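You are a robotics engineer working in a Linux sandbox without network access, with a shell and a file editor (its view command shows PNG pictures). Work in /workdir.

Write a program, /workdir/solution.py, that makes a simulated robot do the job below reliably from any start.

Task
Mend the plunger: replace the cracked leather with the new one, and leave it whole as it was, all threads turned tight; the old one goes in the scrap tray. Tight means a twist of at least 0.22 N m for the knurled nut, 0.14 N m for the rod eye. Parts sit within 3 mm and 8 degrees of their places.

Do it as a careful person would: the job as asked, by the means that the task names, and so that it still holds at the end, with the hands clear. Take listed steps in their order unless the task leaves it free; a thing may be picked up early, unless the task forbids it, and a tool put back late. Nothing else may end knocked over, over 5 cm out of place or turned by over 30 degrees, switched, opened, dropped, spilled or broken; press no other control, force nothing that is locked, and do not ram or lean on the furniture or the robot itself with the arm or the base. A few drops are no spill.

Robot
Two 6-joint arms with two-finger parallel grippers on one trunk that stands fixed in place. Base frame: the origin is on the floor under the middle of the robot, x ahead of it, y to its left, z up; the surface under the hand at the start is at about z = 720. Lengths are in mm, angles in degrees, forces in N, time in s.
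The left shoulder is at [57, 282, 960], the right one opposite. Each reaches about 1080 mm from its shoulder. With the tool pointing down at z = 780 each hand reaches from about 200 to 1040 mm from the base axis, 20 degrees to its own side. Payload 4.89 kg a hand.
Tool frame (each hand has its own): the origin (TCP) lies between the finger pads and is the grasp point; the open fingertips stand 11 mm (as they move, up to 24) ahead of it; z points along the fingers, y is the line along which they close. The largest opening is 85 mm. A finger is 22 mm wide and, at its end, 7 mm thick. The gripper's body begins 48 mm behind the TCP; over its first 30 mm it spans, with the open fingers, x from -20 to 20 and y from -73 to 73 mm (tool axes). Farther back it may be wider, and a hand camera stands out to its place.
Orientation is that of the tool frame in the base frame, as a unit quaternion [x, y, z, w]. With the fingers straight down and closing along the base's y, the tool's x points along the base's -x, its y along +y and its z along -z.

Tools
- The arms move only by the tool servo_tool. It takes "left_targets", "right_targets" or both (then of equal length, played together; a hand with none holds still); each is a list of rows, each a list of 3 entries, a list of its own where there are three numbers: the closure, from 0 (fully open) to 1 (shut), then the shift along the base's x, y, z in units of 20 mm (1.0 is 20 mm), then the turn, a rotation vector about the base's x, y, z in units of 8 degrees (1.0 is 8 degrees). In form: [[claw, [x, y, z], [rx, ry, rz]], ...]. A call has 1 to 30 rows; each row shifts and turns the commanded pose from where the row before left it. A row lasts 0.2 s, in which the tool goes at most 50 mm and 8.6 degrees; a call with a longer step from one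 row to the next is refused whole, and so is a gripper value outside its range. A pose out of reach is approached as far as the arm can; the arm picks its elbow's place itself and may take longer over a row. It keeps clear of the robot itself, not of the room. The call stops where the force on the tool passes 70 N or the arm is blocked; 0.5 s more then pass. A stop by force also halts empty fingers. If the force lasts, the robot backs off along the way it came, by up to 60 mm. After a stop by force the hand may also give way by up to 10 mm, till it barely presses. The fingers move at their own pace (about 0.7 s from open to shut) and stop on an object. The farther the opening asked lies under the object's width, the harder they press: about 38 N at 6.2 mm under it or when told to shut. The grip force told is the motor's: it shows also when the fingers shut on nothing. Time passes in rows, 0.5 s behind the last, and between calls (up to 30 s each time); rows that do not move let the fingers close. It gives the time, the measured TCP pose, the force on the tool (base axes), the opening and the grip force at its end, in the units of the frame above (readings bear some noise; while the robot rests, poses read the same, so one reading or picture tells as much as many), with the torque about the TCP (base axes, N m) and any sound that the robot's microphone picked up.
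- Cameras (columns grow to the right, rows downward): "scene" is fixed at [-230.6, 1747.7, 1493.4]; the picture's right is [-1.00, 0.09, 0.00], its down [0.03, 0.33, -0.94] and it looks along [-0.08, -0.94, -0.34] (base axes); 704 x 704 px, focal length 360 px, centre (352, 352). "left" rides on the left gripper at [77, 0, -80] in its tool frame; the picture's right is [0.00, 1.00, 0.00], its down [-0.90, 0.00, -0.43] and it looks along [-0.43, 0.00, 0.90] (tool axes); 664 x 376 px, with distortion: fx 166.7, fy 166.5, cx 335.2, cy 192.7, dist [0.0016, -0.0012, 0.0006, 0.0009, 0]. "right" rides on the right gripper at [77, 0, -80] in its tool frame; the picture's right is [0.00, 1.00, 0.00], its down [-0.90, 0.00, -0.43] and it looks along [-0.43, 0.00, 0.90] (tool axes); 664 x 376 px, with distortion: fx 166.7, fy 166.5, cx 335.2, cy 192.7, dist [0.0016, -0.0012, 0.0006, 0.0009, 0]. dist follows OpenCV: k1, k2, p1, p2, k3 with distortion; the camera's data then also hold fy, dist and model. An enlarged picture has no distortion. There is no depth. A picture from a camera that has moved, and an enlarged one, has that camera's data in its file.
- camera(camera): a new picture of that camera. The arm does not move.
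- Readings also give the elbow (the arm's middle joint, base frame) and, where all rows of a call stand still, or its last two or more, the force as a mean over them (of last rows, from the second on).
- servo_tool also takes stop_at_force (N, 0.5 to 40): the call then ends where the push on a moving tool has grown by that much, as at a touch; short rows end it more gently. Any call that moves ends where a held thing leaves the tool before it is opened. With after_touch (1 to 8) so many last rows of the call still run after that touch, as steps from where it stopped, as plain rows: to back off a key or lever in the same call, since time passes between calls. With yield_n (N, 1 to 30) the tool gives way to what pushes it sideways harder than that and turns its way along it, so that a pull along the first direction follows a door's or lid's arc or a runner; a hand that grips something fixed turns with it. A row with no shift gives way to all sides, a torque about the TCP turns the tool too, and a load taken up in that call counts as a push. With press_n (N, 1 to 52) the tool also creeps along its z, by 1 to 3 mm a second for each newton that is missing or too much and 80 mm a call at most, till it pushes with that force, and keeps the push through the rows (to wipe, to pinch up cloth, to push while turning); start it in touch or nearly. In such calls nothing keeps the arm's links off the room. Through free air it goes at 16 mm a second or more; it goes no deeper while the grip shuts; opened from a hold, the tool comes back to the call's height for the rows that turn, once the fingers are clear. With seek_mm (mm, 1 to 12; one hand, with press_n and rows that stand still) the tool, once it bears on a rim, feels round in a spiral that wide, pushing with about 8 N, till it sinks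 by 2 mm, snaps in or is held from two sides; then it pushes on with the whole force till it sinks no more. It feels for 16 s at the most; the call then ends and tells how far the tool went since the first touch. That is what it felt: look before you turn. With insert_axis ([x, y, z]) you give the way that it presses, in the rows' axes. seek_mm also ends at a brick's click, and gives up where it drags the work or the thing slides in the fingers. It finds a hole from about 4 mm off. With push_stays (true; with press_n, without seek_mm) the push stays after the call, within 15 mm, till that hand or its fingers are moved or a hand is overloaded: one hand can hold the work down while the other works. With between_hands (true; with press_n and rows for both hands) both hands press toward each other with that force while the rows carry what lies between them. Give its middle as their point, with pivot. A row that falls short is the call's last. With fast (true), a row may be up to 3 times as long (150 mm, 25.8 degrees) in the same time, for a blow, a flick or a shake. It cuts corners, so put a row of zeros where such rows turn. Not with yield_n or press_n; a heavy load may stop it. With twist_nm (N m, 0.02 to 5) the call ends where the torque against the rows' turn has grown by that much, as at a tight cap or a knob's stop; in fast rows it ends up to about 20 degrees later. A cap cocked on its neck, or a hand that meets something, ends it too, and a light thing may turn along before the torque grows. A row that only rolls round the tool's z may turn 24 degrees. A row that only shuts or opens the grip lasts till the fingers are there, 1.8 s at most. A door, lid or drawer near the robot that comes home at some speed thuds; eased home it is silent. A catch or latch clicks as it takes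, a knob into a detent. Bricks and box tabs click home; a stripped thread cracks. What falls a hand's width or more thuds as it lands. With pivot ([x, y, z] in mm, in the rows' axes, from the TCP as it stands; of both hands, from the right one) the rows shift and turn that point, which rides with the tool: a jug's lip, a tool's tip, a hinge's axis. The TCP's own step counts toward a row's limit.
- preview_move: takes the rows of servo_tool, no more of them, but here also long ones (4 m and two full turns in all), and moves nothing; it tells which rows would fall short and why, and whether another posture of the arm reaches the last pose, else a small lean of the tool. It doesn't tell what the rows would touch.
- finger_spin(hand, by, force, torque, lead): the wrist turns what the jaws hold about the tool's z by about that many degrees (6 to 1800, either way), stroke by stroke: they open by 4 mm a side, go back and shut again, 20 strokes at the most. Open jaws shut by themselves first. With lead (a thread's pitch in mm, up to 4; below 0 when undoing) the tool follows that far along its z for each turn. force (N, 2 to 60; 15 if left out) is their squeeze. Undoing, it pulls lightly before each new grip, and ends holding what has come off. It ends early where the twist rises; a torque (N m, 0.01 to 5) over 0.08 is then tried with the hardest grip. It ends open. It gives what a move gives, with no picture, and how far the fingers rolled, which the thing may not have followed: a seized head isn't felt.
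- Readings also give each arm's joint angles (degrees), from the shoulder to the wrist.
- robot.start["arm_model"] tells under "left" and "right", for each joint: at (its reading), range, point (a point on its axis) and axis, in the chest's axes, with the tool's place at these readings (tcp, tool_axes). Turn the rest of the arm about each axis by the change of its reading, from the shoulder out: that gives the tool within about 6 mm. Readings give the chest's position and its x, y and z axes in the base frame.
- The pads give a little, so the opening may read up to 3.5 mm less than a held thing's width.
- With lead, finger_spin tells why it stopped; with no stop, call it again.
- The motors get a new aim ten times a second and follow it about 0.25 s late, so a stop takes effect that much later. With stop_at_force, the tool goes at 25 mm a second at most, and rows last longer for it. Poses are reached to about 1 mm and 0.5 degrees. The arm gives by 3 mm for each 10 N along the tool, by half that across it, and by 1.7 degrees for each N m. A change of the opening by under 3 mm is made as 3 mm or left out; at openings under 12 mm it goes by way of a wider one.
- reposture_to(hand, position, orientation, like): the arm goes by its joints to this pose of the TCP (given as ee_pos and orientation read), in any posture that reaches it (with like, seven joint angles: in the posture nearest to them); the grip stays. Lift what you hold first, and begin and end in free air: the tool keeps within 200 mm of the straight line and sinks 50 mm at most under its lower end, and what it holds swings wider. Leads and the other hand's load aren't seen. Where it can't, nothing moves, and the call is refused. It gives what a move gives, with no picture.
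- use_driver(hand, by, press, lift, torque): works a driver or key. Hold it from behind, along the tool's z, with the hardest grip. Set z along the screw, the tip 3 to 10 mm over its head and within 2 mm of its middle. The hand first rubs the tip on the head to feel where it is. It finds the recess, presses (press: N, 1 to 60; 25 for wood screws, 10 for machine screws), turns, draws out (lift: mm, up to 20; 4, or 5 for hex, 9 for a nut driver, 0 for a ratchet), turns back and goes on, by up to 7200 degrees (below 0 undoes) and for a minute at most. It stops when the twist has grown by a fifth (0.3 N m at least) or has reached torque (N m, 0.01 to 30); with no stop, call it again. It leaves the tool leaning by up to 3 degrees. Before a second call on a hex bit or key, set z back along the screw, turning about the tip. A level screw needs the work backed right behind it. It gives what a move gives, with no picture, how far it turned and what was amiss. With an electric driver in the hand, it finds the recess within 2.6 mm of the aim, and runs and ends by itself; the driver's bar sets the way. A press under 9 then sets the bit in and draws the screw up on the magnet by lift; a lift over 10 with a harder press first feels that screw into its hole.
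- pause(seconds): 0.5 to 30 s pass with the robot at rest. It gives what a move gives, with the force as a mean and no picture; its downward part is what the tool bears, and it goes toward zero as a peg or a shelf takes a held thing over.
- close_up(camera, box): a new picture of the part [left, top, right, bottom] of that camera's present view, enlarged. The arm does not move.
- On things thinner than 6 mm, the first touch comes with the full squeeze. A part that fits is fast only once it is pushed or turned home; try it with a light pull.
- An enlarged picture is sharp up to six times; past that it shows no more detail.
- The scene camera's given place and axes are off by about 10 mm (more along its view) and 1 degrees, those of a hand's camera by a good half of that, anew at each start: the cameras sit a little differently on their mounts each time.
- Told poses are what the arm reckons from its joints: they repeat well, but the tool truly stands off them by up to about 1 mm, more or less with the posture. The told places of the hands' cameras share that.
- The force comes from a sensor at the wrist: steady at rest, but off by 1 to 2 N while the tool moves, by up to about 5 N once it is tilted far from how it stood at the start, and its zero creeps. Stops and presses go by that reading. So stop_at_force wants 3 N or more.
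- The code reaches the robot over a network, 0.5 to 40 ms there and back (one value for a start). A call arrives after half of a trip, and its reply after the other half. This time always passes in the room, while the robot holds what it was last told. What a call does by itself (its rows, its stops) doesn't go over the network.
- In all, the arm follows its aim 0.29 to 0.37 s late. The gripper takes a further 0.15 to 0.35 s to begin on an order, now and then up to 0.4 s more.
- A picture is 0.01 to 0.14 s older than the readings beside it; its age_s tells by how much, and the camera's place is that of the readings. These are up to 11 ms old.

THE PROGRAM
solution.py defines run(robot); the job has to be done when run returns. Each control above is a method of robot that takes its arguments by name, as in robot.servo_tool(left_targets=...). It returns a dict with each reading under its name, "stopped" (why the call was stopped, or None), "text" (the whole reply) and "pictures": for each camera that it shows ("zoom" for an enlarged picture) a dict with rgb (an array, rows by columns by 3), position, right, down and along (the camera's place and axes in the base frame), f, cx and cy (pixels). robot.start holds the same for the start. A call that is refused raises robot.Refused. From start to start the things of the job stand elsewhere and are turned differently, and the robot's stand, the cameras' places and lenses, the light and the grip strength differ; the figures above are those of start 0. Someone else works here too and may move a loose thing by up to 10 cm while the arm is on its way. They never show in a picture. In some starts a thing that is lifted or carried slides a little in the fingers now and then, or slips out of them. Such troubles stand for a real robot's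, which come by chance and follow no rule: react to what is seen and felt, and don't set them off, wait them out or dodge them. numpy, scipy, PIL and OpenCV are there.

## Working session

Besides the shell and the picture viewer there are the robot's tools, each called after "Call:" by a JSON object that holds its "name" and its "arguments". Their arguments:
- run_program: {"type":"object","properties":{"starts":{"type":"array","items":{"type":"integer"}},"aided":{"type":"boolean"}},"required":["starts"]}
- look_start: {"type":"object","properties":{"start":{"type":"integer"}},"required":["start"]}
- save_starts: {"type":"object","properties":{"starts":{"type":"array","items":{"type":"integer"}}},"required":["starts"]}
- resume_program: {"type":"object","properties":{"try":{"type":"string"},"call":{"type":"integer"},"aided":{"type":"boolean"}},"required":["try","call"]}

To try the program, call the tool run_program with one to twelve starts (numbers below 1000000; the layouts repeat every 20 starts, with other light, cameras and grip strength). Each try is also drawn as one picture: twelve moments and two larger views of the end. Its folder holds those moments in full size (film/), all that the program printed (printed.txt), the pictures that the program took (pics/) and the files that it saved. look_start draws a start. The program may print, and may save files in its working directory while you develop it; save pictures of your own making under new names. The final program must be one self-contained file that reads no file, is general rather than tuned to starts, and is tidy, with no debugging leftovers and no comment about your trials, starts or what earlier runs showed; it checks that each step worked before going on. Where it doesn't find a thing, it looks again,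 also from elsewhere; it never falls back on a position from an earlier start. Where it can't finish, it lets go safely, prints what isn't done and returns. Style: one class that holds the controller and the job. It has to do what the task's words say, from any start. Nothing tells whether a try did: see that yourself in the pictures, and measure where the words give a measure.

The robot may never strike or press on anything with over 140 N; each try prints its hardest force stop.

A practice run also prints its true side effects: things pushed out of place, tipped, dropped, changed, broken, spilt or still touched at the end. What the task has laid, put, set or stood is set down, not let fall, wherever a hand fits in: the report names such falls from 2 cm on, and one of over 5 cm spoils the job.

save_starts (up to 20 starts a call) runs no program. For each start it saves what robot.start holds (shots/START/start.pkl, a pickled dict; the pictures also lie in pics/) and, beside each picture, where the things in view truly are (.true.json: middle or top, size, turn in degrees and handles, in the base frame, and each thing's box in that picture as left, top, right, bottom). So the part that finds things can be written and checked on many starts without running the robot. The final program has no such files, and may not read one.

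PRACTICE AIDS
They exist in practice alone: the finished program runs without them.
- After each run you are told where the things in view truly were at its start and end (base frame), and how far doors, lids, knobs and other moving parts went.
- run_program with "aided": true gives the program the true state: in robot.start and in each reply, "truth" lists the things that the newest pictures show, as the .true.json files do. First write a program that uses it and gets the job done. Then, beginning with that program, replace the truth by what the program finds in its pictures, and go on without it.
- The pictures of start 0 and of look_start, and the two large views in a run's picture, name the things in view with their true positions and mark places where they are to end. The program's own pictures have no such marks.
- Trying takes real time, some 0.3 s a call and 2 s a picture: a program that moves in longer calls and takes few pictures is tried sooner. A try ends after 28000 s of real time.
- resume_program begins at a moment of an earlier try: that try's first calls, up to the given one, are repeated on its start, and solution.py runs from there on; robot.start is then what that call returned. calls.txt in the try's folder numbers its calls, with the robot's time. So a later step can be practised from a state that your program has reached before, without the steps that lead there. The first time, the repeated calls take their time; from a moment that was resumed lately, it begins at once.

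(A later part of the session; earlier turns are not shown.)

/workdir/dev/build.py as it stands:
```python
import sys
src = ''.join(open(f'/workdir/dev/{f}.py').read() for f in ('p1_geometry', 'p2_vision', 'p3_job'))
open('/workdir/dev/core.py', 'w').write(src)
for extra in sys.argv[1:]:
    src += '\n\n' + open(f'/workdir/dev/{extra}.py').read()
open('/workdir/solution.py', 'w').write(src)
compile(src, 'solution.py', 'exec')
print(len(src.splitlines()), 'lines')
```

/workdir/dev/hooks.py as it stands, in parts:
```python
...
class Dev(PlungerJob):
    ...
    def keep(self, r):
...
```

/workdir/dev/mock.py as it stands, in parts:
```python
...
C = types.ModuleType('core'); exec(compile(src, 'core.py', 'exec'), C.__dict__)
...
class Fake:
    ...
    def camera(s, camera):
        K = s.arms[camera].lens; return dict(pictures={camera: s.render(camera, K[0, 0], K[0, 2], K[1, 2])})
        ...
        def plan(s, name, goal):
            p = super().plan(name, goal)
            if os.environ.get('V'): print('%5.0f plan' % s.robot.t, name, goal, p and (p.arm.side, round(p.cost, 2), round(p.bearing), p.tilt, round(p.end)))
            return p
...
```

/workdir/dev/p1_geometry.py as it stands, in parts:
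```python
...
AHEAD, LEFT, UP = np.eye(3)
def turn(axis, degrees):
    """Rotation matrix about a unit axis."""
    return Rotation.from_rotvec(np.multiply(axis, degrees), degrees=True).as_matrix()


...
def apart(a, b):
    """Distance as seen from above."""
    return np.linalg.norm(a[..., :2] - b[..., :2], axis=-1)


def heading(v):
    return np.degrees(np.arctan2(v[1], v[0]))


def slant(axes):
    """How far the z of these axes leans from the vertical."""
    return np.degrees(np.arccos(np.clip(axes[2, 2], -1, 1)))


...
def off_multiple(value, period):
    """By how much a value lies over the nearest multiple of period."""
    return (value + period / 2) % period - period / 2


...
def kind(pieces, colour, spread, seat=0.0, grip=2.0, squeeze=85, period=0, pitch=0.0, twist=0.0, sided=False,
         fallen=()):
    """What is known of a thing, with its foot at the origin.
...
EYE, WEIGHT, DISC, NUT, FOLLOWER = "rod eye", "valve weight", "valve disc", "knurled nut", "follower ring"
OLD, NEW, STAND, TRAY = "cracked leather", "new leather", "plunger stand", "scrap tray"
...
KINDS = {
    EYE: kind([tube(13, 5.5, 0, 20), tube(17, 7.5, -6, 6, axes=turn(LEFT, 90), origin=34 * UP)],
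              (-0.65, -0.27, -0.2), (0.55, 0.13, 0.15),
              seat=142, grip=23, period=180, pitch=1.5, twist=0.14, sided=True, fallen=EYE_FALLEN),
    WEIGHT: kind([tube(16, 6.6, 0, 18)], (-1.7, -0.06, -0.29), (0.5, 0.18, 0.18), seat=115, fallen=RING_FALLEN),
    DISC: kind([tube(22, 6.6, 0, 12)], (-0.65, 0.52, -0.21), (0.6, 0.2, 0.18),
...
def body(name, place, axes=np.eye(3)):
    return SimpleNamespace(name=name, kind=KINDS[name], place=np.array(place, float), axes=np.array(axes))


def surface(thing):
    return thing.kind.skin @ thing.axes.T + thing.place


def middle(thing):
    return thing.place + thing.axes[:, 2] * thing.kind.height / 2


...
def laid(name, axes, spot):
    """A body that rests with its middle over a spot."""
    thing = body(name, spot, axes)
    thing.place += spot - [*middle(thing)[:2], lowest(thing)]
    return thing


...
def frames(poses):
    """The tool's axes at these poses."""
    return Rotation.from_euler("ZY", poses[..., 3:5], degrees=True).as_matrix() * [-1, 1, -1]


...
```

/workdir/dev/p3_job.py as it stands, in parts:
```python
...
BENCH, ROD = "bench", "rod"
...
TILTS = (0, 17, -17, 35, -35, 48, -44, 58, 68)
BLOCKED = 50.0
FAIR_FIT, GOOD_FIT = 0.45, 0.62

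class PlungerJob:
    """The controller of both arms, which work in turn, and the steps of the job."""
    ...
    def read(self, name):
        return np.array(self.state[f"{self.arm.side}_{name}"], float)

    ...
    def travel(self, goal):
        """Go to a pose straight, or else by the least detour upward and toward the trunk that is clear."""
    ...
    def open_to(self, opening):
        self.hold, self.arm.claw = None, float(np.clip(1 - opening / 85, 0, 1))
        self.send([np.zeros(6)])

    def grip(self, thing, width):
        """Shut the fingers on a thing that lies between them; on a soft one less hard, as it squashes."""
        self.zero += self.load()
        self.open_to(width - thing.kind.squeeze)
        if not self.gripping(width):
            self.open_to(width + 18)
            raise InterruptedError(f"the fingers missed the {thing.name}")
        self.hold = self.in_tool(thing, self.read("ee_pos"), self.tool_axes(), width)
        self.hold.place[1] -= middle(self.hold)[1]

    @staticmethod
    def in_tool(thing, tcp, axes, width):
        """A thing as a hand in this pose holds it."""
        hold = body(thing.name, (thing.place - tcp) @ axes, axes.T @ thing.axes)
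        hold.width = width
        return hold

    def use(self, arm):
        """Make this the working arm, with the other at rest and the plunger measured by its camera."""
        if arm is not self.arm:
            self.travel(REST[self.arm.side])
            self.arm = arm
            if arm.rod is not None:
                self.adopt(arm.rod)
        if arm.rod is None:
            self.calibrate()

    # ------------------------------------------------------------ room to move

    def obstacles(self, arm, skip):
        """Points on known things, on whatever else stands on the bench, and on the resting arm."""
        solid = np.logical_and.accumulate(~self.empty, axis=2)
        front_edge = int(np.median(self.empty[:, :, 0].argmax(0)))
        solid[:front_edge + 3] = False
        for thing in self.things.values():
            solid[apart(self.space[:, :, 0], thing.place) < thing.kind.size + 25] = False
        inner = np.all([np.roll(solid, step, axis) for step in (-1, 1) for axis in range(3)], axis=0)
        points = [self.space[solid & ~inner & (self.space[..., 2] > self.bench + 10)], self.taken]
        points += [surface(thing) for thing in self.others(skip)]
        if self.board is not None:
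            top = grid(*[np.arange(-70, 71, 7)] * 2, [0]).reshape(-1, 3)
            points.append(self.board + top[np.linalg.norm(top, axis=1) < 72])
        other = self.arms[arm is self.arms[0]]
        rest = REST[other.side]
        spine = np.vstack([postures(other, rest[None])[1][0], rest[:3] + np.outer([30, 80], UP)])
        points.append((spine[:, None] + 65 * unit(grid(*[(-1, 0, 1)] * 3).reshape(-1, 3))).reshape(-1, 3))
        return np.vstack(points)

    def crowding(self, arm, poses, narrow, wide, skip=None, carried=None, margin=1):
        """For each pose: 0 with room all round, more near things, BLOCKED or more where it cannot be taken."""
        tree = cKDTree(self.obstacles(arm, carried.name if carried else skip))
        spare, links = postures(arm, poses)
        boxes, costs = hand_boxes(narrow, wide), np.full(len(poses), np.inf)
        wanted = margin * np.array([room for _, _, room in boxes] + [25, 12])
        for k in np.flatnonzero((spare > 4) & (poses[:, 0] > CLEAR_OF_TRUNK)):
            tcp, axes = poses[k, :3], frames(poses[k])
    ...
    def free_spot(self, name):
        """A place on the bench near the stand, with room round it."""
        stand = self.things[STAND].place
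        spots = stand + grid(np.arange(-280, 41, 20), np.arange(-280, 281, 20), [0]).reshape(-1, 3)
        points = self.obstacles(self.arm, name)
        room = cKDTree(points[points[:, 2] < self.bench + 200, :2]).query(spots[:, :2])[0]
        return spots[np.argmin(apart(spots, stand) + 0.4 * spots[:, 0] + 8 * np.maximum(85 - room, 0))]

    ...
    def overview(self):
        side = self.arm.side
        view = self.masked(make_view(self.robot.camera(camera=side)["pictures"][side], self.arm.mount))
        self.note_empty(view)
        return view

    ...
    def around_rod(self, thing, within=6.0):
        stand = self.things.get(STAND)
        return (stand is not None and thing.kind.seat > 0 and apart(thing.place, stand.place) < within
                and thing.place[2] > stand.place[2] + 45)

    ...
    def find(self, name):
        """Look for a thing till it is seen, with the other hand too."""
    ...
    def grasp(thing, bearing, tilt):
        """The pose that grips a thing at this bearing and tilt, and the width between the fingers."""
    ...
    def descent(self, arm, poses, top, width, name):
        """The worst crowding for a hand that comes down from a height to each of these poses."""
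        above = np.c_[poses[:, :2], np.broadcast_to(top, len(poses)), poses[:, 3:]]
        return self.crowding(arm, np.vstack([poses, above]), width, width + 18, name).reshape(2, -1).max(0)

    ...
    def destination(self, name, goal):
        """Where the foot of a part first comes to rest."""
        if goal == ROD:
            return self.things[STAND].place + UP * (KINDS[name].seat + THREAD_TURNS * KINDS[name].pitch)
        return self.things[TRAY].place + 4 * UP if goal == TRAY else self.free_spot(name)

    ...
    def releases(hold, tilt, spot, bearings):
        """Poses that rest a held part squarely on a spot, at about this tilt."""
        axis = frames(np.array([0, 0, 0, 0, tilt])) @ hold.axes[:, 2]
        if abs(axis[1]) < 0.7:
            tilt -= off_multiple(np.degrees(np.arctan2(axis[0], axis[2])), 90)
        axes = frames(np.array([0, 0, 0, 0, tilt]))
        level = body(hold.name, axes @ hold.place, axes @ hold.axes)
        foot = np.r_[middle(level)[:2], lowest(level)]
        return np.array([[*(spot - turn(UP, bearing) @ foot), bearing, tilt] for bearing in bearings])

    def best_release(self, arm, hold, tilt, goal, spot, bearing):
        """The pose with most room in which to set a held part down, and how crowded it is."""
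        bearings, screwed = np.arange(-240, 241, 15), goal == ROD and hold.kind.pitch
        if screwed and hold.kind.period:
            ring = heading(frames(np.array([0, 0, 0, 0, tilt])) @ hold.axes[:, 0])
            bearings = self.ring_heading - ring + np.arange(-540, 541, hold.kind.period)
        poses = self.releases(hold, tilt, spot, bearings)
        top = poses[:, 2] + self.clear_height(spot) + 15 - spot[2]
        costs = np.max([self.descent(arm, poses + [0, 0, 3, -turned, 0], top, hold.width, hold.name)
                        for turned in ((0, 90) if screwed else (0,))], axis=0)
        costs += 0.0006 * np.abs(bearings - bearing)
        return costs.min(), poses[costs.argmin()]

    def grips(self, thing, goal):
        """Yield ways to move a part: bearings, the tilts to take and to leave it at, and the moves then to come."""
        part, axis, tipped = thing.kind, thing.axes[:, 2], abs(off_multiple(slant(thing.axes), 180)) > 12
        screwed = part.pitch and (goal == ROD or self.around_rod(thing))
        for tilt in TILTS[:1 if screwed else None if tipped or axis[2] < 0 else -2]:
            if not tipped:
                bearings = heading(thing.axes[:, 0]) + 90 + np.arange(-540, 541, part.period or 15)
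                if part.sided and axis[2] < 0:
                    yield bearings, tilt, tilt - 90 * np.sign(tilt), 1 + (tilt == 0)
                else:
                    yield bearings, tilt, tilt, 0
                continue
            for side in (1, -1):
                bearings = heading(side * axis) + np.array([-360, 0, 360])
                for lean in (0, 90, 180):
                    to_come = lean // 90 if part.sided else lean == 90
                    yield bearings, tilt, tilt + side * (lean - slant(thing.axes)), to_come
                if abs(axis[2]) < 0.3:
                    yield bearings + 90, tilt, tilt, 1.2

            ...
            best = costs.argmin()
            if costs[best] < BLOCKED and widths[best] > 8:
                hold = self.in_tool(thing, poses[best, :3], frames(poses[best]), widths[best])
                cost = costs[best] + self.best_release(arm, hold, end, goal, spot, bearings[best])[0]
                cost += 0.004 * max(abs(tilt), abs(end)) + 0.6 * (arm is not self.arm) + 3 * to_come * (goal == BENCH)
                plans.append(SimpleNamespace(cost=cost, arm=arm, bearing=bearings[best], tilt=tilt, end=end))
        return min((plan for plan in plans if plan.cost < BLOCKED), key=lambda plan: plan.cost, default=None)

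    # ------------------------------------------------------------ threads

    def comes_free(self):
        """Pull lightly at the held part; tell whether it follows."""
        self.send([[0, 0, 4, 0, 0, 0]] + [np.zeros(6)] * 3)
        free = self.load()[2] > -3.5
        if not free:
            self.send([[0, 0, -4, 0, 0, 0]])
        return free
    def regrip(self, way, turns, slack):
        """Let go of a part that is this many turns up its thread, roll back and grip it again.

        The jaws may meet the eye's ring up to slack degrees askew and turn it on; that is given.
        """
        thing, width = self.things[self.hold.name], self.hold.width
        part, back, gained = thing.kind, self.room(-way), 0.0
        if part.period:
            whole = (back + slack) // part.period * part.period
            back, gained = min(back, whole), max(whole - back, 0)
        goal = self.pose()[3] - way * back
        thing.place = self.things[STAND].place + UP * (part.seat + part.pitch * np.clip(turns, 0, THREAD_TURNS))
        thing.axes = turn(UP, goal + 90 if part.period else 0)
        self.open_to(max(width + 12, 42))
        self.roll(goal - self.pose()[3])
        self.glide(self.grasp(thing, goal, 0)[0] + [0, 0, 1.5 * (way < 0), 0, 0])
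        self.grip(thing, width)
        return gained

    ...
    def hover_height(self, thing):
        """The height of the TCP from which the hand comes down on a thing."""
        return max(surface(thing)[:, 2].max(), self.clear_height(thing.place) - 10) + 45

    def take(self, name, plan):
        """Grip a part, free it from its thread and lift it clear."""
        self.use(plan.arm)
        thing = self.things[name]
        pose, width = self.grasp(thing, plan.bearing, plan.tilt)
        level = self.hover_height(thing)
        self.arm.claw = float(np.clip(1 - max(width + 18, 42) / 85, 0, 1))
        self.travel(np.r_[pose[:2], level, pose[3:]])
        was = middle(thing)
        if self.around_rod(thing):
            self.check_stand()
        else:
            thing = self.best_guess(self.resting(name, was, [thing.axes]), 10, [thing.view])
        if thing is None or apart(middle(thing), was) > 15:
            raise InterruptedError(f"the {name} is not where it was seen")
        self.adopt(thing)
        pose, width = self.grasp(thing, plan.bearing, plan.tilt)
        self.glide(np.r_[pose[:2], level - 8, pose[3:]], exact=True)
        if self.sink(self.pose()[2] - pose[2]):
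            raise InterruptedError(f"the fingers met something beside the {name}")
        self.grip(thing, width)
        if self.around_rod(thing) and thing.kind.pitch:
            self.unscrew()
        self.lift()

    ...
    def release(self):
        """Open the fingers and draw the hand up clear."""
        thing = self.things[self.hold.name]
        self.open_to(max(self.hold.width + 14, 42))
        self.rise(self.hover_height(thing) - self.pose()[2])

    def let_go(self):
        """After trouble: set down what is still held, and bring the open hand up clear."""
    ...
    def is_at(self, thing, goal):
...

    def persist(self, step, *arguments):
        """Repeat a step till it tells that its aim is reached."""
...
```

```bash
cd /workdir; cat > dev/t15.py <<'E'
"""planner coverage for fallen parts: planning only"""
import sys; sys.path.insert(0,'dev')
import numpy as np, time, collections
import mock; C=mock.C
lay=int(sys.argv[1]); N=int(sys.argv[2]); names=[n for n in C.KINDS if C.KINDS[n].seat and any(a in n for a in sys.argv[3:])]
r=mock.Fake(lay,lay); j=C.PlungerJob(r); j.persist(j.survey); rng=np.random.default_rng(lay); S=j.things[C.STAND].place
print('stand',S.round(),'board',j.board.round())
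for k in range(N):
    n=names[k%len(names)]; keep=j.things[n]; part=C.KINDS[n]
    while True:
        spot=S+np.r_[rng.normal(0,1,2)*[90,90]+[-60,0],0]; e=np.abs(spot-S)[:2]-[55,65]
        ax=C.turn(C.UP,rng.uniform(0,360))@part.fallen[rng.integers(len(part.fallen))][0]
        t=C.laid(n,ax,spot+C.UP*24*(e.max()<0)); P=C.surface(t); E=(np.abs(P-S)[:,:2]-[55,65]).max(1)
        if spot[0]>400 and (E.min()>0 if e.max()>0 else e.max()<-6 and C.apart(P,S).min()>(18 if P[:,2].max()<768 else 30)) and C.apart(spot,j.board)>100 and C.apart(spot,j.things[C.TRAY].place)>130: break
    out=[]; j.things[n]=t; t0=time.time()
    for step in range(5):
        t=j.things[n]
        if j.is_at(t,C.BENCH) and (not part.sided or t.axes[2,2]>0) or not part.sided and abs(t.axes[2,2])>.98 and step: out.append('OK'); break
        p=j.plan(n,C.BENCH)
        if not p: out.append('NONE'); break
        pose,w=j.grasp(t,p.bearing,p.tilt); hold=j.in_tool(t,pose[:3],C.frames(pose),w)
        c,q=j.best_release(p.arm,hold,p.end,C.BENCH,j.free_spot(n),p.bearing); A=C.frames(q)
        u=C.body(n,q[:3]+A@hold.place,A@hold.axes)
        if n==C.EYE and C.slant(u.axes)>60:
            flat=abs(u.axes[2,0])>.7; u=C.laid(n,C.turn(C.UP,C.heading(u.axes[:,2])+90*(not flat))@part.fallen[1-flat][0],np.r_[C.middle(u)[:2],S[2]])
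        j.things[n]=u; out.append('%s b%.0f %d>%.0f c%.1f'%(p.arm.side[0],p.bearing,p.tilt,p.end,p.cost))
    print(n[-6:],(spot-S)[:2].round(),'base' if e.max()<0 else '','sl %.0f hd %.0f'%(C.slant(ax),C.heading(ax[:,2])),*out,sep=' | ',flush=True)
    j.things[n]=keep
E
(timeout 550 python3 dev/t15.py 16 26 eye > /tmp/a.txt 2>&1 &) ; timeout 550 python3 dev/t15.py 3 20 weight new disc follower > /tmp/b.txt 2>&1; sleep 5; cat /tmp/a.txt /tmp/b.txt
```

```text
stand [650. -70. 720.] board [ 679. -265.  730.]
od eye | [-114.   57.] |  | sl 83 hd -56 | r b124 -17>66 c0.6 | OK
od eye | [104. -35.] |  | sl 102 hd -45 | r b135 0>12 c3.4 | r b135 -35>67 c1.3 | OK
od eye | [45. 49.] | base | sl 102 hd -71 | r b109 48>60 c3.8 | r b105 -35>67 c0.8 | OK
od eye | [-123.   12.] |  | sl 102 hd -111 | r b-111 58>-44 c0.8 | OK
od eye | [-77. 101.] |  | sl 102 hd -121 | r b59 -35>67 c1.4 | OK
od eye | [ 47. -46.] | base | sl 83 hd -36 | r b144 -17>66 c0.7 | OK
od eye | [ 21. 122.] |  | sl 83 hd -69 | r b111 -17>66 c0.6 | OK
od eye | [ 85. 105.] |  | sl 83 hd 98 | r b-82 -17>66 c0.3 | OK
od eye | [  6. -58.] | base | sl 83 hd 36 | r b-144 48>41 c3.7 | r b-135 -17>66 c0.4 | OK
od eye | [-151.   48.] |  | sl 102 hd 52 | r b52 58>-44 c0.9 | OK
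od eye | [  7. -95.] |  | sl 102 hd -139 | NONE
od eye | [-105.   -8.] |  | sl 102 hd 127 | r b-53 -35>67 c0.8 | OK
od eye | [-91.  52.] |  | sl 102 hd 51 | r b-129 35>47 c3.8 | r b-120 -35>67 c0.9 | OK
od eye | [ 29. 170.] |  | sl 83 hd -117 | r b63 -17>66 c0.3 | OK
od eye | [-248.  123.] |  | sl 102 hd -166 | r b14 -35>67 c0.8 | OK
od eye | [-148.  -41.] |  | sl 83 hd 19 | r b19 0>7 c3.0 | r b15 0>7 c3.0 | r b15 0>7 c3.0 | r b15 0>7 c3.0 | r b15 0>7 c3.0
od eye | [-185.  111.] |  | sl 102 hd -102 | r b-102 58>-44 c0.8 | OK
stand [750.  70. 720.] board [712. 278. 730.]
weight | [ 124. -230.] |  | sl 90 hd -72 | r b-72 -35>55 c0.4 | OK
e disc | [-111.  -41.] |  | sl 90 hd 156 | r b-24 -44>46 c0.3 | OK
r ring | [-242.  -21.] |  | sl 90 hd -96 | r b84 -44>46 c0.3 | OK
eather | [239.  20.] |  | sl 90 hd -174 | NONE
weight | [-120.  -95.] |  | sl 90 hd -16 | r b-16 -35>55 c0.4 | OK
e disc | [-78.   2.] |  | sl 90 hd -10 | r b-10 -44>46 c0.3 | OK
r ring | [-82.  90.] |  | sl 90 hd 135 | r b-45 0>-0 c3.1 | r b135 -35>55 c0.6 | OK
eather | [-146.  -26.] |  | sl 90 hd -25 | r b155 -35>55 c0.4 | OK
weight | [-315.   92.] |  | sl 90 hd 79 | r b79 -35>55 c0.4 | OK
e disc | [-210.   25.] |  | sl 90 hd -114 | r b66 -44>46 c0.4 | OK
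r ring | [-100.  -97.] |  | sl 90 hd -87 | r b93 -44>46 c0.3 | OK
eather | [-7. 52.] | base | sl 180 hd 99 | r b-36 -35>55 c4.0 | r b120 0>0 c3.0 | r b120 0>0 c3.0 | r b120 0>0 c3.0 | r b120 0>0 c3.0
weight | [ -39. -224.] |  | sl 90 hd 71 | r b71 -35>55 c0.4 | OK
e disc | [ -16. -147.] |  | sl 90 hd -89 | r b91 -44>46 c0.4 | OK
r ring | [-147.   68.] |  | sl 90 hd 74 | r b74 -44>46 c0.3 | OK
eather | [-142.   64.] |  | sl 180 hd -13 | r b-73 48>-42 c3.8 | r b-15 0>0 c3.0 | r b-15 0>0 c3.0 | r b-15 0>0 c3.0 | r b-15 0>0 c3.0
weight | [-254.  -45.] |  | sl 90 hd -76 | r b104 -35>55 c0.4 | OK
e disc | [-115.  143.] |  | sl 90 hd 31 | l b31 48>-42 c0.9 | OK
r ring | [-28. -94.] |  | sl 90 hd -51 | r b129 -44>46 c0.3 | OK
eather | [-29. -58.] | base | sl 90 hd 19 | r b19 -17>-17 c3.1 | r b15 0>0 c3.0 | r b15 0>0 c3.0 | r b15 0>0 c3.0 | r b15 0>0 c3.0
```

```bash
cd /workdir; python3 - <<'E'
p='dev/p3_job.py'; s=open(p).read()
def rep(a,b,n=1):
    global s
    assert s.count(a)==n,(a,s.count(a)); s=s.replace(a,b)
def between(a,b,new):
    global s
    i=s.index(a); j=s.index(b,i); s=s[:i]+new+s[j:]
between("    def grips(self, thing, goal):","    # ------------------------------------------------------------ threads",'''    @staticmethod
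    def grips(thing, screwed):
        """Yield ways to move a part: the moves still to come, bearings, and the tilts to take and to leave it at."""
        part, axis, lean = thing.kind, thing.axes[:, 2], slant(thing.axes)
        if abs(off_multiple(lean, 180)) < 12:
            bearings = heading(thing.axes[:, 0]) + 90 + np.arange(-540, 541, part.period or 15)
            for tilt in TILTS[:1 if screwed else 7]:
                overturned = part.sided and lean > 90
                yield overturned * (1 + (tilt == 0)), bearings, tilt, tilt - overturned * 90 * np.sign(tilt)
            return
        for tilt, side, last_lean in product(TILTS, (1, -1), (0, 90, 180)):
            to_come = last_lean // 90 if part.sided else last_lean == 90
            yield to_come, heading(side * axis) + np.array([-360, 0, 360]), tilt, tilt + side * (last_lean - lean)
        for tilt, skew in product(TILTS[:5], (30, 60, 90, 120, 150)):
            yield 1.3 + 0.3 * (skew != 90), heading(axis) + skew + np.arange(-540, 541, 180), tilt, tilt

    def plan(self, name, goal):
        """The best arm and grip with which to take a part to its goal, or None."""
        thing, spot, best = self.things[name], self.destination(name, goal), SimpleNamespace(cost=BLOCKED)
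        unscrewing = bool(thing.kind.pitch and self.around_rod(thing))
        grips = sorted(self.grips(thing, unscrewing or thing.kind.pitch and goal == ROD), key=lambda grip: grip[0])
        for (to_come, bearings, tilt, end), arm in product(grips, self.arms):
            cost = 3 * to_come * (goal != TRAY) + 0.004 * max(abs(tilt), abs(end)) + 0.6 * (arm is not self.arm)
            if cost > best.cost or not min(TILTS) <= end <= max(TILTS) or to_come and goal == ROD:
                continue
            bearings = bearings[np.abs(bearings) < 250]
            poses, widths = map(np.array, zip(*(self.grasp(thing, bearing, tilt) for bearing in bearings)))
            costs = cost + self.descent(arm, poses, self.hover_height(thing) + 20, widths.max(), name)
            costs += 0.0006 * np.abs(bearings - self.pose()[3] * (arm is self.arm)) + 0.001 * bearings * unscrewing
            k = costs.argmin()
            if costs[k] < best.cost and 8 < widths[k] < 70:
                hold = self.in_tool(thing, poses[k, :3], frames(poses[k]), widths[k])
                cost = costs[k] + self.best_release(arm, hold, end, goal, spot, bearings[k])[0]
                if cost < best.cost:
                    best = SimpleNamespace(cost=cost, arm=arm, bearing=bearings[k], tilt=tilt, end=end)
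        return best if best.cost < BLOCKED else None

''')
rep("if abs(axis[1]) < 0.7:","if abs(axis[1]) < 0.3:")
rep('''        costs += 0.0006 * np.abs(bearings - bearing)
''','''        costs += 0.0006 * np.abs(bearings - bearing)
        costs += 0.8 * np.maximum(frames(poses)[:, 0] @ hold.axes[:, 2] + 0.5 * (goal == BENCH), 0.5 * (goal != BENCH))
''')
rep("        costs += 0.8 * np.maximum(frames(poses)[:, 0] @ hold.axes[:, 2] + 0.5 * (goal == BENCH), 0.5 * (goal != BENCH))\n",
    "        costs += 0.8 * np.maximum(frames(poses)[:, 0] @ hold.axes[:, 2], 0)\n")
rep('''        """The pose with most room in which to set a held part down, and how crowded it is."""''',
    '''        """The best pose in which to set a held part down, and its cost. A lying part should not point away."""''')
rep("width, width + 18, name)","width, width + JAW_PLAY, name)")
rep("            self.open_to(width + 18)\n","            self.open_to(width + JAW_PLAY)\n")
rep("self.arm.claw = float(np.clip(1 - max(width + 18, 42) / 85, 0, 1))","self.arm.claw = float(1 - (width + JAW_PLAY) / 85)")
rep("self.open_to(max(self.hold.width + 14, 42))","self.open_to(self.hold.width + JAW_PLAY)")
rep("self.open_to(max(width + 12, 42))","self.open_to(max(width + JAW_PLAY, 42))")
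rep("BLOCKED = 50.0\n","JAW_PLAY = 14\nBLOCKED = 50.0\n")
open(p,'w').write(s)
E
python3 dev/build.py
(timeout 560 python3 dev/t15.py 16 40 eye > /tmp/a.txt 2>&1 &) ; timeout 560 python3 dev/t15.py 3 40 weight new disc follower > /tmp/b.txt 2>&1; sleep 5; grep -c OK /tmp/a.txt /tmp/b.txt; grep -v "OK" /tmp/a.txt /tmp/b.txt; grep -h "c[3-9].*c[0-9]" /tmp/a.txt /tmp/b.txt
```

```text
1332 lines
/tmp/a.txt:40
/tmp/b.txt:37
/tmp/a.txt:stand [650. -70. 720.] board [ 679. -265.  730.]
/tmp/b.txt:stand [750.  70. 720.] board [712. 278. 730.]
/tmp/b.txt:eather | [-7. 52.] | base | sl 180 hd 99 | r b-36 -35>55 c4.0 | r b120 0>0 c3.0 | r b120 0>0 c3.0 | r b120 0>0 c3.0 | r b120 0>0 c3.0
/tmp/b.txt:eather | [-142.   64.] |  | sl 180 hd -13 | r b62 -35>55 c3.8 | r b120 0>-0 c3.0 | r b120 0>0 c3.0 | r b120 0>0 c3.0 | r b120 0>0 c3.0
/tmp/b.txt:eather | [-157.  -17.] |  | sl 180 hd -106 | r b44 -35>55 c3.8 | r b120 0>-0 c3.0 | r b120 0>0 c3.0 | r b120 0>0 c3.0 | r b120 0>0 c3.0
od eye | [104. -35.] |  | sl 102 hd -45 | r b135 0>12 c3.5 | r b-90 58>-44 c0.8 | OK
od eye | [45. 49.] | base | sl 102 hd -71 | r b109 48>60 c3.8 | r b-90 58>-44 c0.8 | OK
od eye | [  6. -58.] | base | sl 83 hd 36 | r b-144 48>41 c3.7 | r b-90 -35>48 c0.3 | OK
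od eye | [  7. -95.] |  | sl 102 hd -139 | r b41 -17>-5 c4.0 | r b45 -35>67 c0.8 | OK
od eye | [-91.  52.] |  | sl 102 hd 51 | r b-129 35>47 c3.8 | r b90 58>-44 c0.8 | OK
od eye | [-148.  -41.] |  | sl 83 hd 19 | r b19 0>7 c3.1 | r b-90 -35>48 c0.3 | OK
od eye | [ 36. -38.] | base | sl 83 hd -143 | r b127 -17>-17 c4.1 | r b30 -35>48 c0.3 | OK
od eye | [ -31. -110.] |  | sl 102 hd -4 | r b-4 0>-12 c3.4 | r b-90 58>-44 c0.8 | OK
od eye | [-37.  50.] | base | sl 83 hd -51 | r b-51 -17>-10 c3.2 | r b90 -35>48 c0.3 | OK
od eye | [152. 128.] |  | sl 83 hd -8 | r b-8 0>7 c3.1 | r b90 -35>48 c0.3 | OK
eather | [239.  20.] |  | sl 90 hd -174 | l b-24 -35>-35 c6.4 | r b90 -44>46 c0.3 | OK
r ring | [-82.  90.] |  | sl 90 hd 135 | r b-45 0>-0 c3.1 | r b135 -35>55 c0.6 | OK
eather | [-7. 52.] | base | sl 180 hd 99 | r b-36 -35>55 c4.0 | r b120 0>0 c3.0 | r b120 0>0 c3.0 | r b120 0>0 c3.0 | r b120 0>0 c3.0
eather | [-142.   64.] |  | sl 180 hd -13 | r b62 -35>55 c3.8 | r b120 0>-0 c3.0 | r b120 0>0 c3.0 | r b120 0>0 c3.0 | r b120 0>0 c3.0
eather | [-29. -58.] | base | sl 90 hd 19 | r b19 -17>-17 c3.1 | r b-90 -35>55 c1.6 | OK
eather | [-265.  106.] |  | sl 90 hd -57 | r b33 -35>-35 c4.1 | r b90 -44>46 c0.3 | OK
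e disc | [-78.  69.] |  | sl 90 hd 114 | r b-66 0>-0 c3.1 | r b120 -44>46 c0.4 | OK
r ring | [98. 67.] |  | sl 90 hd 38 | r b-142 17>17 c3.8 | r b90 -44>46 c0.3 | OK
eather | [-157.  -17.] |  | sl 180 hd -106 | r b44 -35>55 c3.8 | r b120 0>-0 c3.0 | r b120 0>0 c3.0 | r b120 0>0 c3.0 | r b120 0>0 c3.0
weight | [-74.  73.] |  | sl 90 hd 150 | r b-30 0>-0 c3.0 | r b150 -35>55 c1.8 | OK
eather | [37. 94.] |  | sl 90 hd -84 | l b-84 -17>-17 c3.8 | r b30 -44>46 c0.3 | OK
```

```bash
cd /workdir; python3 - <<'E'
p='dev/p3_job.py'; s=open(p).read()
def rep(a,b,n=1):
    global s
    assert s.count(a)==n,(a,s.count(a)); s=s.replace(a,b)
rep("        costs += 0.8 * np.maximum(frames(poses)[:, 0] @ hold.axes[:, 2], 0)\n",'''        axes = frames(poses) @ hold.axes[:, 2]
        if abs(axes[0, 2]) < 0.5:
            next_grips = np.array([[*(spot + 30 * UP), heading(axis), 58] for axis in axes])
            costs += np.minimum(self.crowding(arm, next_grips, hold.width, hold.width + JAW_PLAY, hold.name), 1)
''')
rep("A lying part should not point away.","One left lying needs room to be stood up.")
rep("3 * to_come * (goal != TRAY)","3 * to_come")
open(p,'w').write(s)
E
python3 dev/build.py
(timeout 560 python3 dev/t15.py 4 36 eye new > /tmp/a.txt 2>&1 &) ; timeout 560 python3 dev/t15.py 3 36 eye new > /tmp/b.txt 2>&1; sleep 5; grep -c OK /tmp/a.txt /tmp/b.txt; grep -v "OK" /tmp/a.txt /tmp/b.txt; grep -h "c[3-9].*c[3-9]" /tmp/a.txt /tmp/b.txt
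```

```text
1335 lines
/tmp/a.txt:36
/tmp/b.txt:36
/tmp/a.txt:stand [700. -20. 720.] board [ 733. -229.  730.]
/tmp/b.txt:stand [750.  70. 720.] board [712. 278. 730.]
eather | [ 89. -15.] |  | sl 180 hd -133 | r b167 0>0 c6.7 | r b-60 48>-42 c3.7 | r b105 -44>46 c0.3 | OK
eather | [90.  1.] |  | sl 180 hd 7 | r b172 0>0 c6.7 | r b-60 48>-42 c3.7 | r b105 -44>46 c0.3 | OK
```

```bash
cd /workdir; cat > dev/exp2.py <<'E'
PARTS = [(EYE, 5), (NEW, 4)]
def run(robot):
    j = Dev(robot); j.keep(robot.start); rng = np.random.default_rng(int(abs(robot.start["right_ee_pos"][0]) * 10) + 1)
    j.persist(j.survey); S = j.things[STAND].place.copy()
    def truth(name):
        j.keep(robot.camera(camera="scene")); t = j.truth[name]; return _f(np.array(t["centre"]) - S, 0), t["tilt"], t["yaw"]
    for name, count in PARTS:
        home = j.things[name].place.copy()
        try:
            for k in range(count):
                j.find(name); j.overview(); plan = j.plan(name, BENCH if name != NEW else ROD); j.take(name, plan)
                thing = j.things[name]; r = rng.uniform(0, 1)
                spot = S + turn(UP, rng.uniform(130, 230))[:, 0] * 110 * r + 170 * UP if name != NEW else S + (home - S) * (0.2 + 0.7 * r) + UP * (190 - 130 * r)
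                pose = j.pose(); pose[:3] += spot - thing.place; j.travel(pose)
                j.open_to(85); j.keep(robot.pause(seconds=2)); t0 = j.state["t"]
                msg = ("DROP", name, "from", _f(spot - S, 0), "to", *truth(name), "t", t0); log(*msg); print(*msg)
                if j.truth[name]["centre"][2] < 700: print("off the bench"); break
                j.persist(j.bring, name, BENCH)
                print("   ->", *truth(name), "after", round(j.state["t"] - t0), j.err(j.things[name]))
        except (RuntimeError, InterruptedError, AttributeError) as e:
            print("FAILED", repr(e), *truth(name)); log("FAILED", e)
            try: j.let_go()
            except Exception as e: print(e)
            j.things.pop(name)
    log("END")
E
python3 dev/build.py hooks exp2
```

```text
1446 lines
```

Call:
{"name": "run_program", "arguments": {"starts": [15,19,14], "aided": true}}

```text
start 15: the program ran to its end; ended at 492 s after 293 calls; force stops 0; side effects: plunger eye was dropped, not set down; picture: runs/018_start15/film.png
truly, at the start (base frame, mm): new leather middle [756.0, -266.0, 740.0], turned -70.0 degrees; follower ring middle [700.0, -20.0, 794.0], turned -90.0 degrees; valve disc middle [700.0, -20.0, 829.0], turned -90.0 degrees; valve weight middle [700.0, -20.0, 844.0], turned -90.0 degrees; rod eye middle [700.0, -20.0, 887.0], turned -90.0 degrees; cracked leather middle [700.0, -20.0, 785.0], turned -90.0 degrees; scrap tin top [758.0, 285.0, 724.0], turned -119.0 degrees; leather board middle [756.0, -266.0, 725.0], turned -70.0 degrees
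truly, at the end (base frame, mm): new leather middle [756.0, -266.0, 740.0], turned -70.0 degrees; follower ring middle [700.0, -20.0, 794.0], turned -90.0 degrees; valve disc middle [700.0, -20.0, 829.0], turned -90.0 degrees; valve weight middle [700.0, -20.0, 844.0], turned -90.0 degrees; knurled nut middle [700.0, -20.0, 816.0], turned -90.0 degrees; rod eye middle [546.0, -17.0, 745.0], turned 166.0 degrees; cracked leather middle [700.0, -20.0, 785.0], turned -90.0 degrees; scrap tin top [758.0, 285.0, 724.0], turned -119.0 degrees; leather board middle [756.0, -266.0, 725.0], turned -70.0 degrees; pump leaflet middle [957.0, -323.0, 853.0], turned -91.0 degrees; plunger stand middle [700.0, -20.0, 797.0], turned -90.0 degrees
DROP rod eye from [-63.0, -42.0, 170.0] to [-178.0, -14.0, 11.0] 102 85.0 t 129.3
   -> [-140.0, 1.0, 25.0] 0 12.0 after 86 err [-0.6, -1.1, 0.5] slant 0.0/0
DROP rod eye from [-67.0, 43.0, 170.0] to [-130.0, -13.0, 11.0] 102 167.0 t 229.5
   -> [-139.0, -0.0, 25.0] 0 169.0 after 41 err [0.3, 1.1, 0.5] slant 0.0/0
DROP rod eye from [-35.0, 14.0, 170.0] to [-97.0, 92.0, 11.0] 102 53.0 t 285.7
   -> [-141.0, -0.0, 25.0] 0 10.0 after 78 err [1.0, 0.6, 0.5] slant 0.0/0
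DROP rod eye from [-73.0, -62.0, 170.0] to [-74.0, -63.0, 25.0] 0 5.0 t 377.2
   -> [-140.0, 1.0, 25.0] 0 0.0 after 43 err [-0.4, 0.8, 0.5] slant 0.0/0
DROP rod eye from [-10.0, -3.0, 170.0] to [-153.0, 44.0, 11.0] 102 147.0 t 432.1
   -> [-154.0, 3.0, 25.0] 0 166.0 after 54 err [-1.6, 0.0, 0.5] slant 0.0/0
FAILED AttributeError("'NoneType' object has no attribute 'arm'") [56.0, -246.0, 20.0] 0 -70.0

start 19: the program ran to its end; ended at 281 s after 209 calls; force stops 0; side effects: none; picture: runs/018_start19/film.png
truly, at the start (base frame, mm): new leather middle [679.0, -354.0, 740.0], turned -87.0 degrees; follower ring middle [650.0, -120.0, 794.0], turned -90.0 degrees; valve disc middle [650.0, -120.0, 829.0], turned -90.0 degrees; valve weight middle [650.0, -120.0, 844.0], turned -90.0 degrees; knurled nut middle [650.0, -120.0, 816.0], turned -90.0 degrees; rod eye middle [650.0, -120.0, 887.0], turned -90.0 degrees; cracked leather middle [650.0, -120.0, 785.0], turned -90.0 degrees; scrap tin top [689.0, 215.0, 724.0], turned -109.0 degrees; leather board middle [679.0, -354.0, 725.0], turned -87.0 degrees; pump leaflet middle [906.0, -440.0, 853.0], turned -92.0 degrees; scrap tray middle [689.0, 215.0, 732.0], turned -109.0 degrees
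truly, at the end (base frame, mm): new leather middle [679.0, -354.0, 740.0], turned -87.0 degrees; follower ring middle [650.0, -120.0, 794.0], turned -90.0 degrees; valve disc middle [650.0, -120.0, 829.0], turned -90.0 degrees; valve weight middle [650.0, -120.0, 844.0], turned -90.0 degrees; knurled nut middle [650.0, -120.0, 816.0], turned -90.0 degrees; rod eye middle [439.0, -182.0, 731.0], turned -103.0 degrees; cracked leather middle [650.0, -120.0, 785.0], turned -90.0 degrees; scrap tin top [689.0, 215.0, 724.0], turned -109.0 degrees; plunger stand middle [650.0, -120.0, 797.0], turned -90.0 degrees; leather board middle [679.0, -354.0, 725.0], turned -87.0 degrees
DROP rod eye from [-104.0, 27.0, 170.0] to [-104.0, 28.0, 25.0] 0 178.0 t 132.0
   -> [-104.0, 28.0, 25.0] 0 178.0 after 20 err [0.3, -0.1, 0.5] slant 0.0/0
DROP rod eye from [-36.0, -6.0, 170.0] to [-211.0, -62.0, 11.0] 102 -103.0 t 172.0
Trying again: the right hand did not get where it was sent.
Trying again: the right hand did not get where it was sent.
Trying again: the right hand did not get where it was sent.
Trying again: the right hand did not get where it was sent.
Trying again: the fingers missed the rod eye.
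Trying again: the right hand did not get where it was sent.
Trying again: the right hand did not get where it was sent.
Trying again: the right hand did not get where it was sent.
Trying again: the right hand did not get where it was sent.
Trying again: the right hand did not get where it was sent.
FAILED RuntimeError('it has been tried too often') [-211.0, -62.0, 11.0] 102 -103.0
FAILED AttributeError("'NoneType' object has no attribute 'arm'") [29.0, -234.0, 20.0] 0 -87.0

start 14: the program ran to its end; ended at 601 s after 345 calls; force stops 0; side effects: plunger eye was dropped, not set down; picture: runs/018_start14/film.png
truly, at the start (base frame, mm): new leather middle [665.0, 286.0, 740.0], turned 81.0 degrees; follower ring middle [750.0, 70.0, 794.0], turned 90.0 degrees; valve disc middle [750.0, 70.0, 829.0], turned 90.0 degrees; valve weight middle [750.0, 70.0, 844.0], turned 90.0 degrees; knurled nut middle [750.0, 70.0, 816.0], turned 90.0 degrees; rod eye middle [750.0, 70.0, 887.0], turned 90.0 degrees; cracked leather middle [750.0, 70.0, 785.0], turned 90.0 degrees; scrap tin top [670.0, -252.0, 724.0], turned 68.0 degrees; pump leaflet middle [490.0, 390.0, 853.0], turned 90.0 degrees; scrap tray middle [670.0, -252.0, 732.0], turned 68.0 degrees; leather board middle [665.0, 286.0, 725.0], turned 81.0 degrees
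truly, at the end (base frame, mm): new leather middle [665.0, 286.0, 740.0], turned 81.0 degrees; follower ring middle [750.0, 70.0, 794.0], turned 90.0 degrees; valve disc middle [750.0, 70.0, 829.0], turned 90.0 degrees; valve weight middle [750.0, 70.0, 844.0], turned 90.0 degrees; knurled nut middle [750.0, 70.0, 816.0], turned 90.0 degrees; rod eye middle [606.0, 68.0, 736.0], turned -46.0 degrees; cracked leather middle [750.0, 70.0, 785.0], turned 90.0 degrees; scrap tin top [670.0, -252.0, 724.0], turned 68.0 degrees; plunger stand middle [750.0, 70.0, 797.0], turned 90.0 degrees; leather board middle [665.0, 286.0, 725.0], turned 81.0 degrees; scrap tray middle [670.0, -252.0, 732.0], turned 68.0 degrees; pump leaflet middle [490.0, 390.0, 853.0], turned 90.0 degrees
DROP rod eye from [-29.0, -28.0, 170.0] to [-41.0, -107.0, 11.0] 102 3.0 t 151.9
   -> [-139.0, 0.0, 25.0] 0 -175.0 after 92 err [-0.3, -0.7, 0.5] slant 0.0/0
DROP rod eye from [-90.0, -34.0, 170.0] to [-90.0, -35.0, 25.0] 0 -176.0 t 261.2
   -> [-139.0, 0.0, 25.0] 0 180.0 after 41 err [-0.1, -1.0, 0.5] slant 0.0/0
DROP rod eye from [-69.0, 35.0, 170.0] to [-101.0, 68.0, 11.0] 102 -120.0 t 314.4
   -> [-140.0, 0.0, 25.0] 0 -155.0 after 82 err [-0.6, -0.4, 0.5] slant 0.0/0
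DROP rod eye from [-35.0, 8.0, 170.0] to [-177.0, 42.0, 11.0] 102 72.0 t 411.4
   -> [-140.0, 0.0, 25.0] 0 5.0 after 86 err [-0.4, -1.2, 0.5] slant 0.0/0
DROP rod eye from [-30.0, -7.0, 170.0] to [-72.0, -19.0, 23.0] 139 -162.0 t 514.4
   -> [-144.0, -1.0, 16.0] 83 -46.0 after 82 err [-1.8, -18.6, 9.5] slant 0.0/83
FAILED AttributeError("'NoneType' object has no attribute 'arm'") [-85.0, 217.0, 20.0] 0 81.0
```

```bash
cd /workdir; awk '$1>172 && $1<235' runs/018_start19/log.txt | cut -c1-270 | grep -v REJECTED | head -40; echo; awk '$1>514' runs/018_start14/log.txt | grep -v '^ *[0-9.]*     ' | cut -c1-200 | head -30
```

```text
 175.9     travel>glide r 3 [-50.2, 6.5, -0.6, -0.7, -22.6, 2.3] -> [564.1, -119.6, 936.8, -0.3, -23.1] F [0.4, -0.4, -0.1] M [0.1, 0.05, 0.05] op 84.8 0.1 
 175.9   guess plunger stand #30 n 1 score [0.62] colour 0.95 err [-2.0, 0.5, 0.0] slant 0.0/0 OK cpu 0.1
 191.7     travel>glide r 1 [0.0, 0.0, 29.9, 0.4, -0.0, 0.0] -> [564.3, -119.8, 966.8, -0.2, -23.0] F [0.1, -0.7, -0.5] M [0.13, -0.01, 0.05] op 84.8 0.0 
 194.9     travel>glide r 13 [101.1, -84.1, -0.1, -0.0, -0.0, 100.2] -> [666.4, -203.8, 966.3, 100.0, -23.1] F [-0.2, 0.2, 0.8] M [-0.07, -0.06, -0.07] op 84.8 0.0 
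 195.8     travel>glide r 1 [-1.0, -0.1, -29.6, -0.1, -0.1, 0.0] -> [665.1, -203.9, 937.0, 100.1, -23.1] F [-0.2, -0.2, 1.2] M [-0.04, -0.05, -0.06] op 84.8 0.1 
 195.8   guess plunger stand #36 n 1 score [0.64] colour 0.88 err [-0.7, 1.8, 0.0] slant 0.0/0 OK cpu 0.2
 195.8   guess rod eye #38 n 39 score [0.74, 0.53, 0.51] colour 0.96 err [-0.9, 0.6, 0.3] slant 102.0/102 OK cpu 3.8
 206.0     travel>glide r 23 [-234.2, 60.7, -72.1, -2.0, 11.3, -180.0] -> [430.6, -144.2, 865.5, -79.9, -4.8] F [0.3, 0.1, -0.8] M [-0.02, 0.04, -0.02] op 84.8 0.0 
 206.0   guess rod eye #39 n 40 score [0.61, 0.6, 0.6] colour 0.63 err [0.3, 0.1, 1.4] slant 101.7/102 OK cpu 6.7
 206.0 PLAN rod eye bench ('right', [0.79, 167.45, 58.0, -43.65]) cpu 0.3
 221.0     travel>glide r 32 [-14.0, -32.6, -59.5, -16.7, 17.2, 247.4] -> [417.5, -175.9, 805.4, 166.7, 57.8] F [0.0, -1.5, -0.8] M [0.2, -0.06, 0.26] op 48.8 0.2 
 221.0   guess rod eye #40 n 1 score [0.66] colour 0.82 err [0.5, -0.2, 0.4] slant 101.7/102 OK cpu 0.1
 222.0     take>glide r 1 [-0.6, -1.2, -7.4, 0.3, -0.3, 0.8] -> [417.9, -176.2, 804.0, 166.8, 58.0] F [0.2, -1.8, -0.8] M [0.2, -0.05, 0.28] op 48.8 0.0 
 222.9     glide>glide r 1 [-0.4, 0.3, 1.4, 0.3, 0.1, -0.1] -> [416.8, -176.0, 805.1, 166.7, 57.8] F [0.8, -1.7, -0.9] M [0.2, -0.01, 0.25] op 48.8 0.1 
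 222.9 TROUBLE the right hand did not get where it was sent []
 223.7     let_go>open_to r 1 [0.0, 0.0, 0.0, 0.0, 0.0, 0.0] -> [416.9, -176.0, 805.2, 166.7, 57.8] F [0.7, -1.8, -1.0] M [0.21, -0.03, 0.27] op 48.8 0.1 
 225.0     let_go>rise r 3 [0.0, 0.0, 10.8, 0.0, 0.0, 0.0] -> [416.8, -176.2, 816.4, 166.7, 57.8] F [0.3, -2.1, -1.2] M [0.22, -0.08, 0.3] op 48.8 0.1 
 225.0   guess rod eye #41 n 1 score [0.79] colour 0.81 err [1.3, 0.3, 0.4] slant 101.7/102 OK cpu 0.1
 225.0 PLAN rod eye bench ('right', [0.82, 167.65, 58.0, -43.65]) cpu 0.3
 226.4     travel>glide r 1 [0.9, -0.6, -10.4, -0.2, -0.2, 1.0] -> [417.8, -176.3, 806.2, 167.8, 57.9] F [0.1, -1.8, -0.4] M [0.23, -0.02, 0.3] op 48.8 0.0 
 226.4   guess rod eye #42 n 1 score [0.78] colour 0.71 err [1.2, 0.3, 0.4] slant 101.7/102 OK cpu 0.1
 227.4     take>glide r 1 [-0.2, -0.4, -8.2, -0.2, -0.1, -0.1] -> [417.7, -176.4, 806.1, 167.8, 57.9] F [0.2, -1.8, -0.5] M [0.23, 0.0, 0.29] op 48.8 0.1 
 228.3     glide>glide r 1 [0.1, 0.1, 0.1, -0.2, 0.0, -0.0] -> [417.8, -176.4, 806.1, 167.8, 57.9] F [0.0, -1.9, -0.5] M [0.23, -0.02, 0.31] op 48.8 0.2 
 228.3 TROUBLE the right hand did not get where it was sent []
 229.1     let_go>open_to r 1 [0.0, 0.0, 0.0, 0.0, 0.0, 0.0] -> [417.7, -176.4, 806.1, 167.8, 57.9] F [0.0, -1.8, -0.5] M [0.21, -0.02, 0.3] op 48.8 0.1 
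 230.2     let_go>rise r 2 [0.0, 0.0, 9.9, 0.0, 0.0, 0.0] -> [417.8, -176.6, 815.9, 167.8, 57.9] F [0.4, -1.5, -1.2] M [0.18, -0.08, 0.23] op 48.8 0.1 
 230.2   guess rod eye #43 n 1 score [0.74] colour 0.71 err [1.1, 0.4, 0.4] slant 101.7/102 OK cpu 0.1
 230.2 PLAN rod eye bench ('right', [0.82, 166.58, 58.0, -43.65]) cpu 0.3
 231.6     travel>glide r 1 [-0.3, 0.4, -9.9, -0.2, -0.1, -1.2] -> [417.6, -175.9, 805.7, 166.3, 58.3] F [0.6, -1.4, -0.7] M [0.19, 0.01, 0.24] op 48.8 0.1 
 231.6   guess rod eye #44 n 1 score [0.78] colour 0.72 err [1.1, 0.1, 0.4] slant 101.7/102 OK cpu 0.1
 232.7     take>glide r 1 [-0.1, -0.6, -7.7, 0.3, 0.2, 0.3] -> [417.6, -176.0, 805.6, 166.3, 58.2] F [0.9, -1.7, -0.6] M [0.21, 0.04, 0.26] op 48.8 0.1 
 233.5     glide>glide r 1 [0.0, 0.1, 0.1, 0.2, -0.1, -0.0] -> [417.6, -176.0, 805.6, 166.3, 58.2] F [0.6, -1.6, -0.7] M [0.2, 0.01, 0.26] op 48.8 0.0 
 233.5 TROUBLE the right hand did not get where it was sent []
 234.4     let_go>open_to r 1 [0.0, 0.0, 0.0, 0.0, 0.0, 0.0] -> [417.6, -176.0, 805.5, 166.3, 58.2] F [0.4, -1.6, -0.8] M [0.2, -0.02, 0.26] op 48.8 0.1 

 514.4 DROP rod eye from [-30.0, -7.0, 170.0] to [-72.0, -19.0, 23.0] 139 -162.0 t 514.4
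 518.4   guess plunger stand #77 n 1 score [0.67] colour 0.98 err [-0.1, -0.7, 0.0] slant 0.0/0 OK cpu 0.1
 518.4   guess rod eye #78 n 12 score [0.0, 0.0, 0.0] colour 0.01 err [72.0, 18.6, 150.2] slant 0.1/139 REJECTED cpu 0.5
 518.4   guess rod eye #79 n 39 score [0.57, 0.55, 0.54] colour 0.15 err [-11.6, -0.6, 2.5] slant 0.0/139 OK cpu 2.5
 518.4   guess rod eye #80 n 39 score [0.53, 0.38, 0.3] colour 0.63 err [78.5, 5.9, 15.0] slant 85.4/139 OK cpu 2.9
 518.4   guess rod eye #81 n 39 score [0.49, 0.45, 0.45] colour 0.54 err [58.8, 41.7, 12.3] slant 102.0/139 REJECTED cpu 4.2
 518.4   guess rod eye #82 n 39 score [0.43, 0.35, 0.35] colour 0.39 err [-118.3, 139.6, -9.2] slant 95.2/139 REJECTED cpu 3.1
 534.8   guess rod eye #83 n 40 score [0.39, 0.38, 0.37] colour 0.86 err [-2.4, 6.4, -7.0] slant 83.0/139 REJECTED cpu 5.9
 542.1   guess plunger stand #84 n 1 score [0.73] colour 0.31 err [0.5, 0.0, 0.0] slant 0.0/0 OK cpu 0.2
 542.1   guess rod eye #85 n 12 score [0.28, 0.26, 0.26] colour 0.02 err [72.1, 18.7, 140.3] slant 0.0/139 REJECTED cpu 0.7
 542.1   guess rod eye #86 n 39 score [0.61, 0.49, 0.48] colour 0.82 err [2.1, 1.3, -7.0] slant 83.0/139 OK cpu 4.0
 542.1   guess rod eye #87 n 39 score [0.44, 0.42, 0.39] colour 0.78 err [97.0, 31.2, 17.0] slant 83.0/139 REJECTED cpu 3.7
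 542.1   guess rod eye #88 n 39 score [0.49, 0.46, 0.44] colour 0.39 err [115.6, -29.8, 17.0] slant 83.0/139 REJECTED cpu 4.7
 542.1   guess rod eye #89 n 39 score [0.32, 0.3, 0.3] colour 0.43 err [-102.0, 143.6, 2.5] slant 0.0/139 REJECTED cpu 3.5
 562.2   guess rod eye #90 n 40 score [0.56, 0.56, 0.45] colour 0.59 err [2.3, 0.9, -7.0] slant 83.0/139 OK cpu 6.9
 562.2 PLAN rod eye bench ('right', [0.28, 18.39, -35.0, 48.0]) cpu 0.3
 571.0   guess rod eye #91 n 1 score [0.52] colour 0.85 err [7.2, 2.2, -7.0] slant 83.0/139 OK cpu 0.2
 582.9 TRUTH MOVED rod eye [679.0, 50.0, 746.0] -> [680.0, 50.0, 757.0] tilt 135
 596.9 RELEASED rod eye err [4.1, 1.2, 2.3] slant 0.9/83
 596.9   guess rod eye #92 n 1 score [0.63] colour 0.21 err [-1.8, -18.6, 9.5] slant 0.0/83 OK cpu 0.1
 596.9   guess new leather #93 n 2 score [0.72, 0.58] colour 0.48 err [1.3, -1.6, 0.0] slant 0.0/0 OK cpu 0.2
 596.9 PLAN new leather rod None cpu 1.5
 596.9 FAILED 'NoneType' object has no attribute 'arm'
 596.9 TROUBLE 'NoneType' object has no attribute 'arm' []
 601.2 END
```

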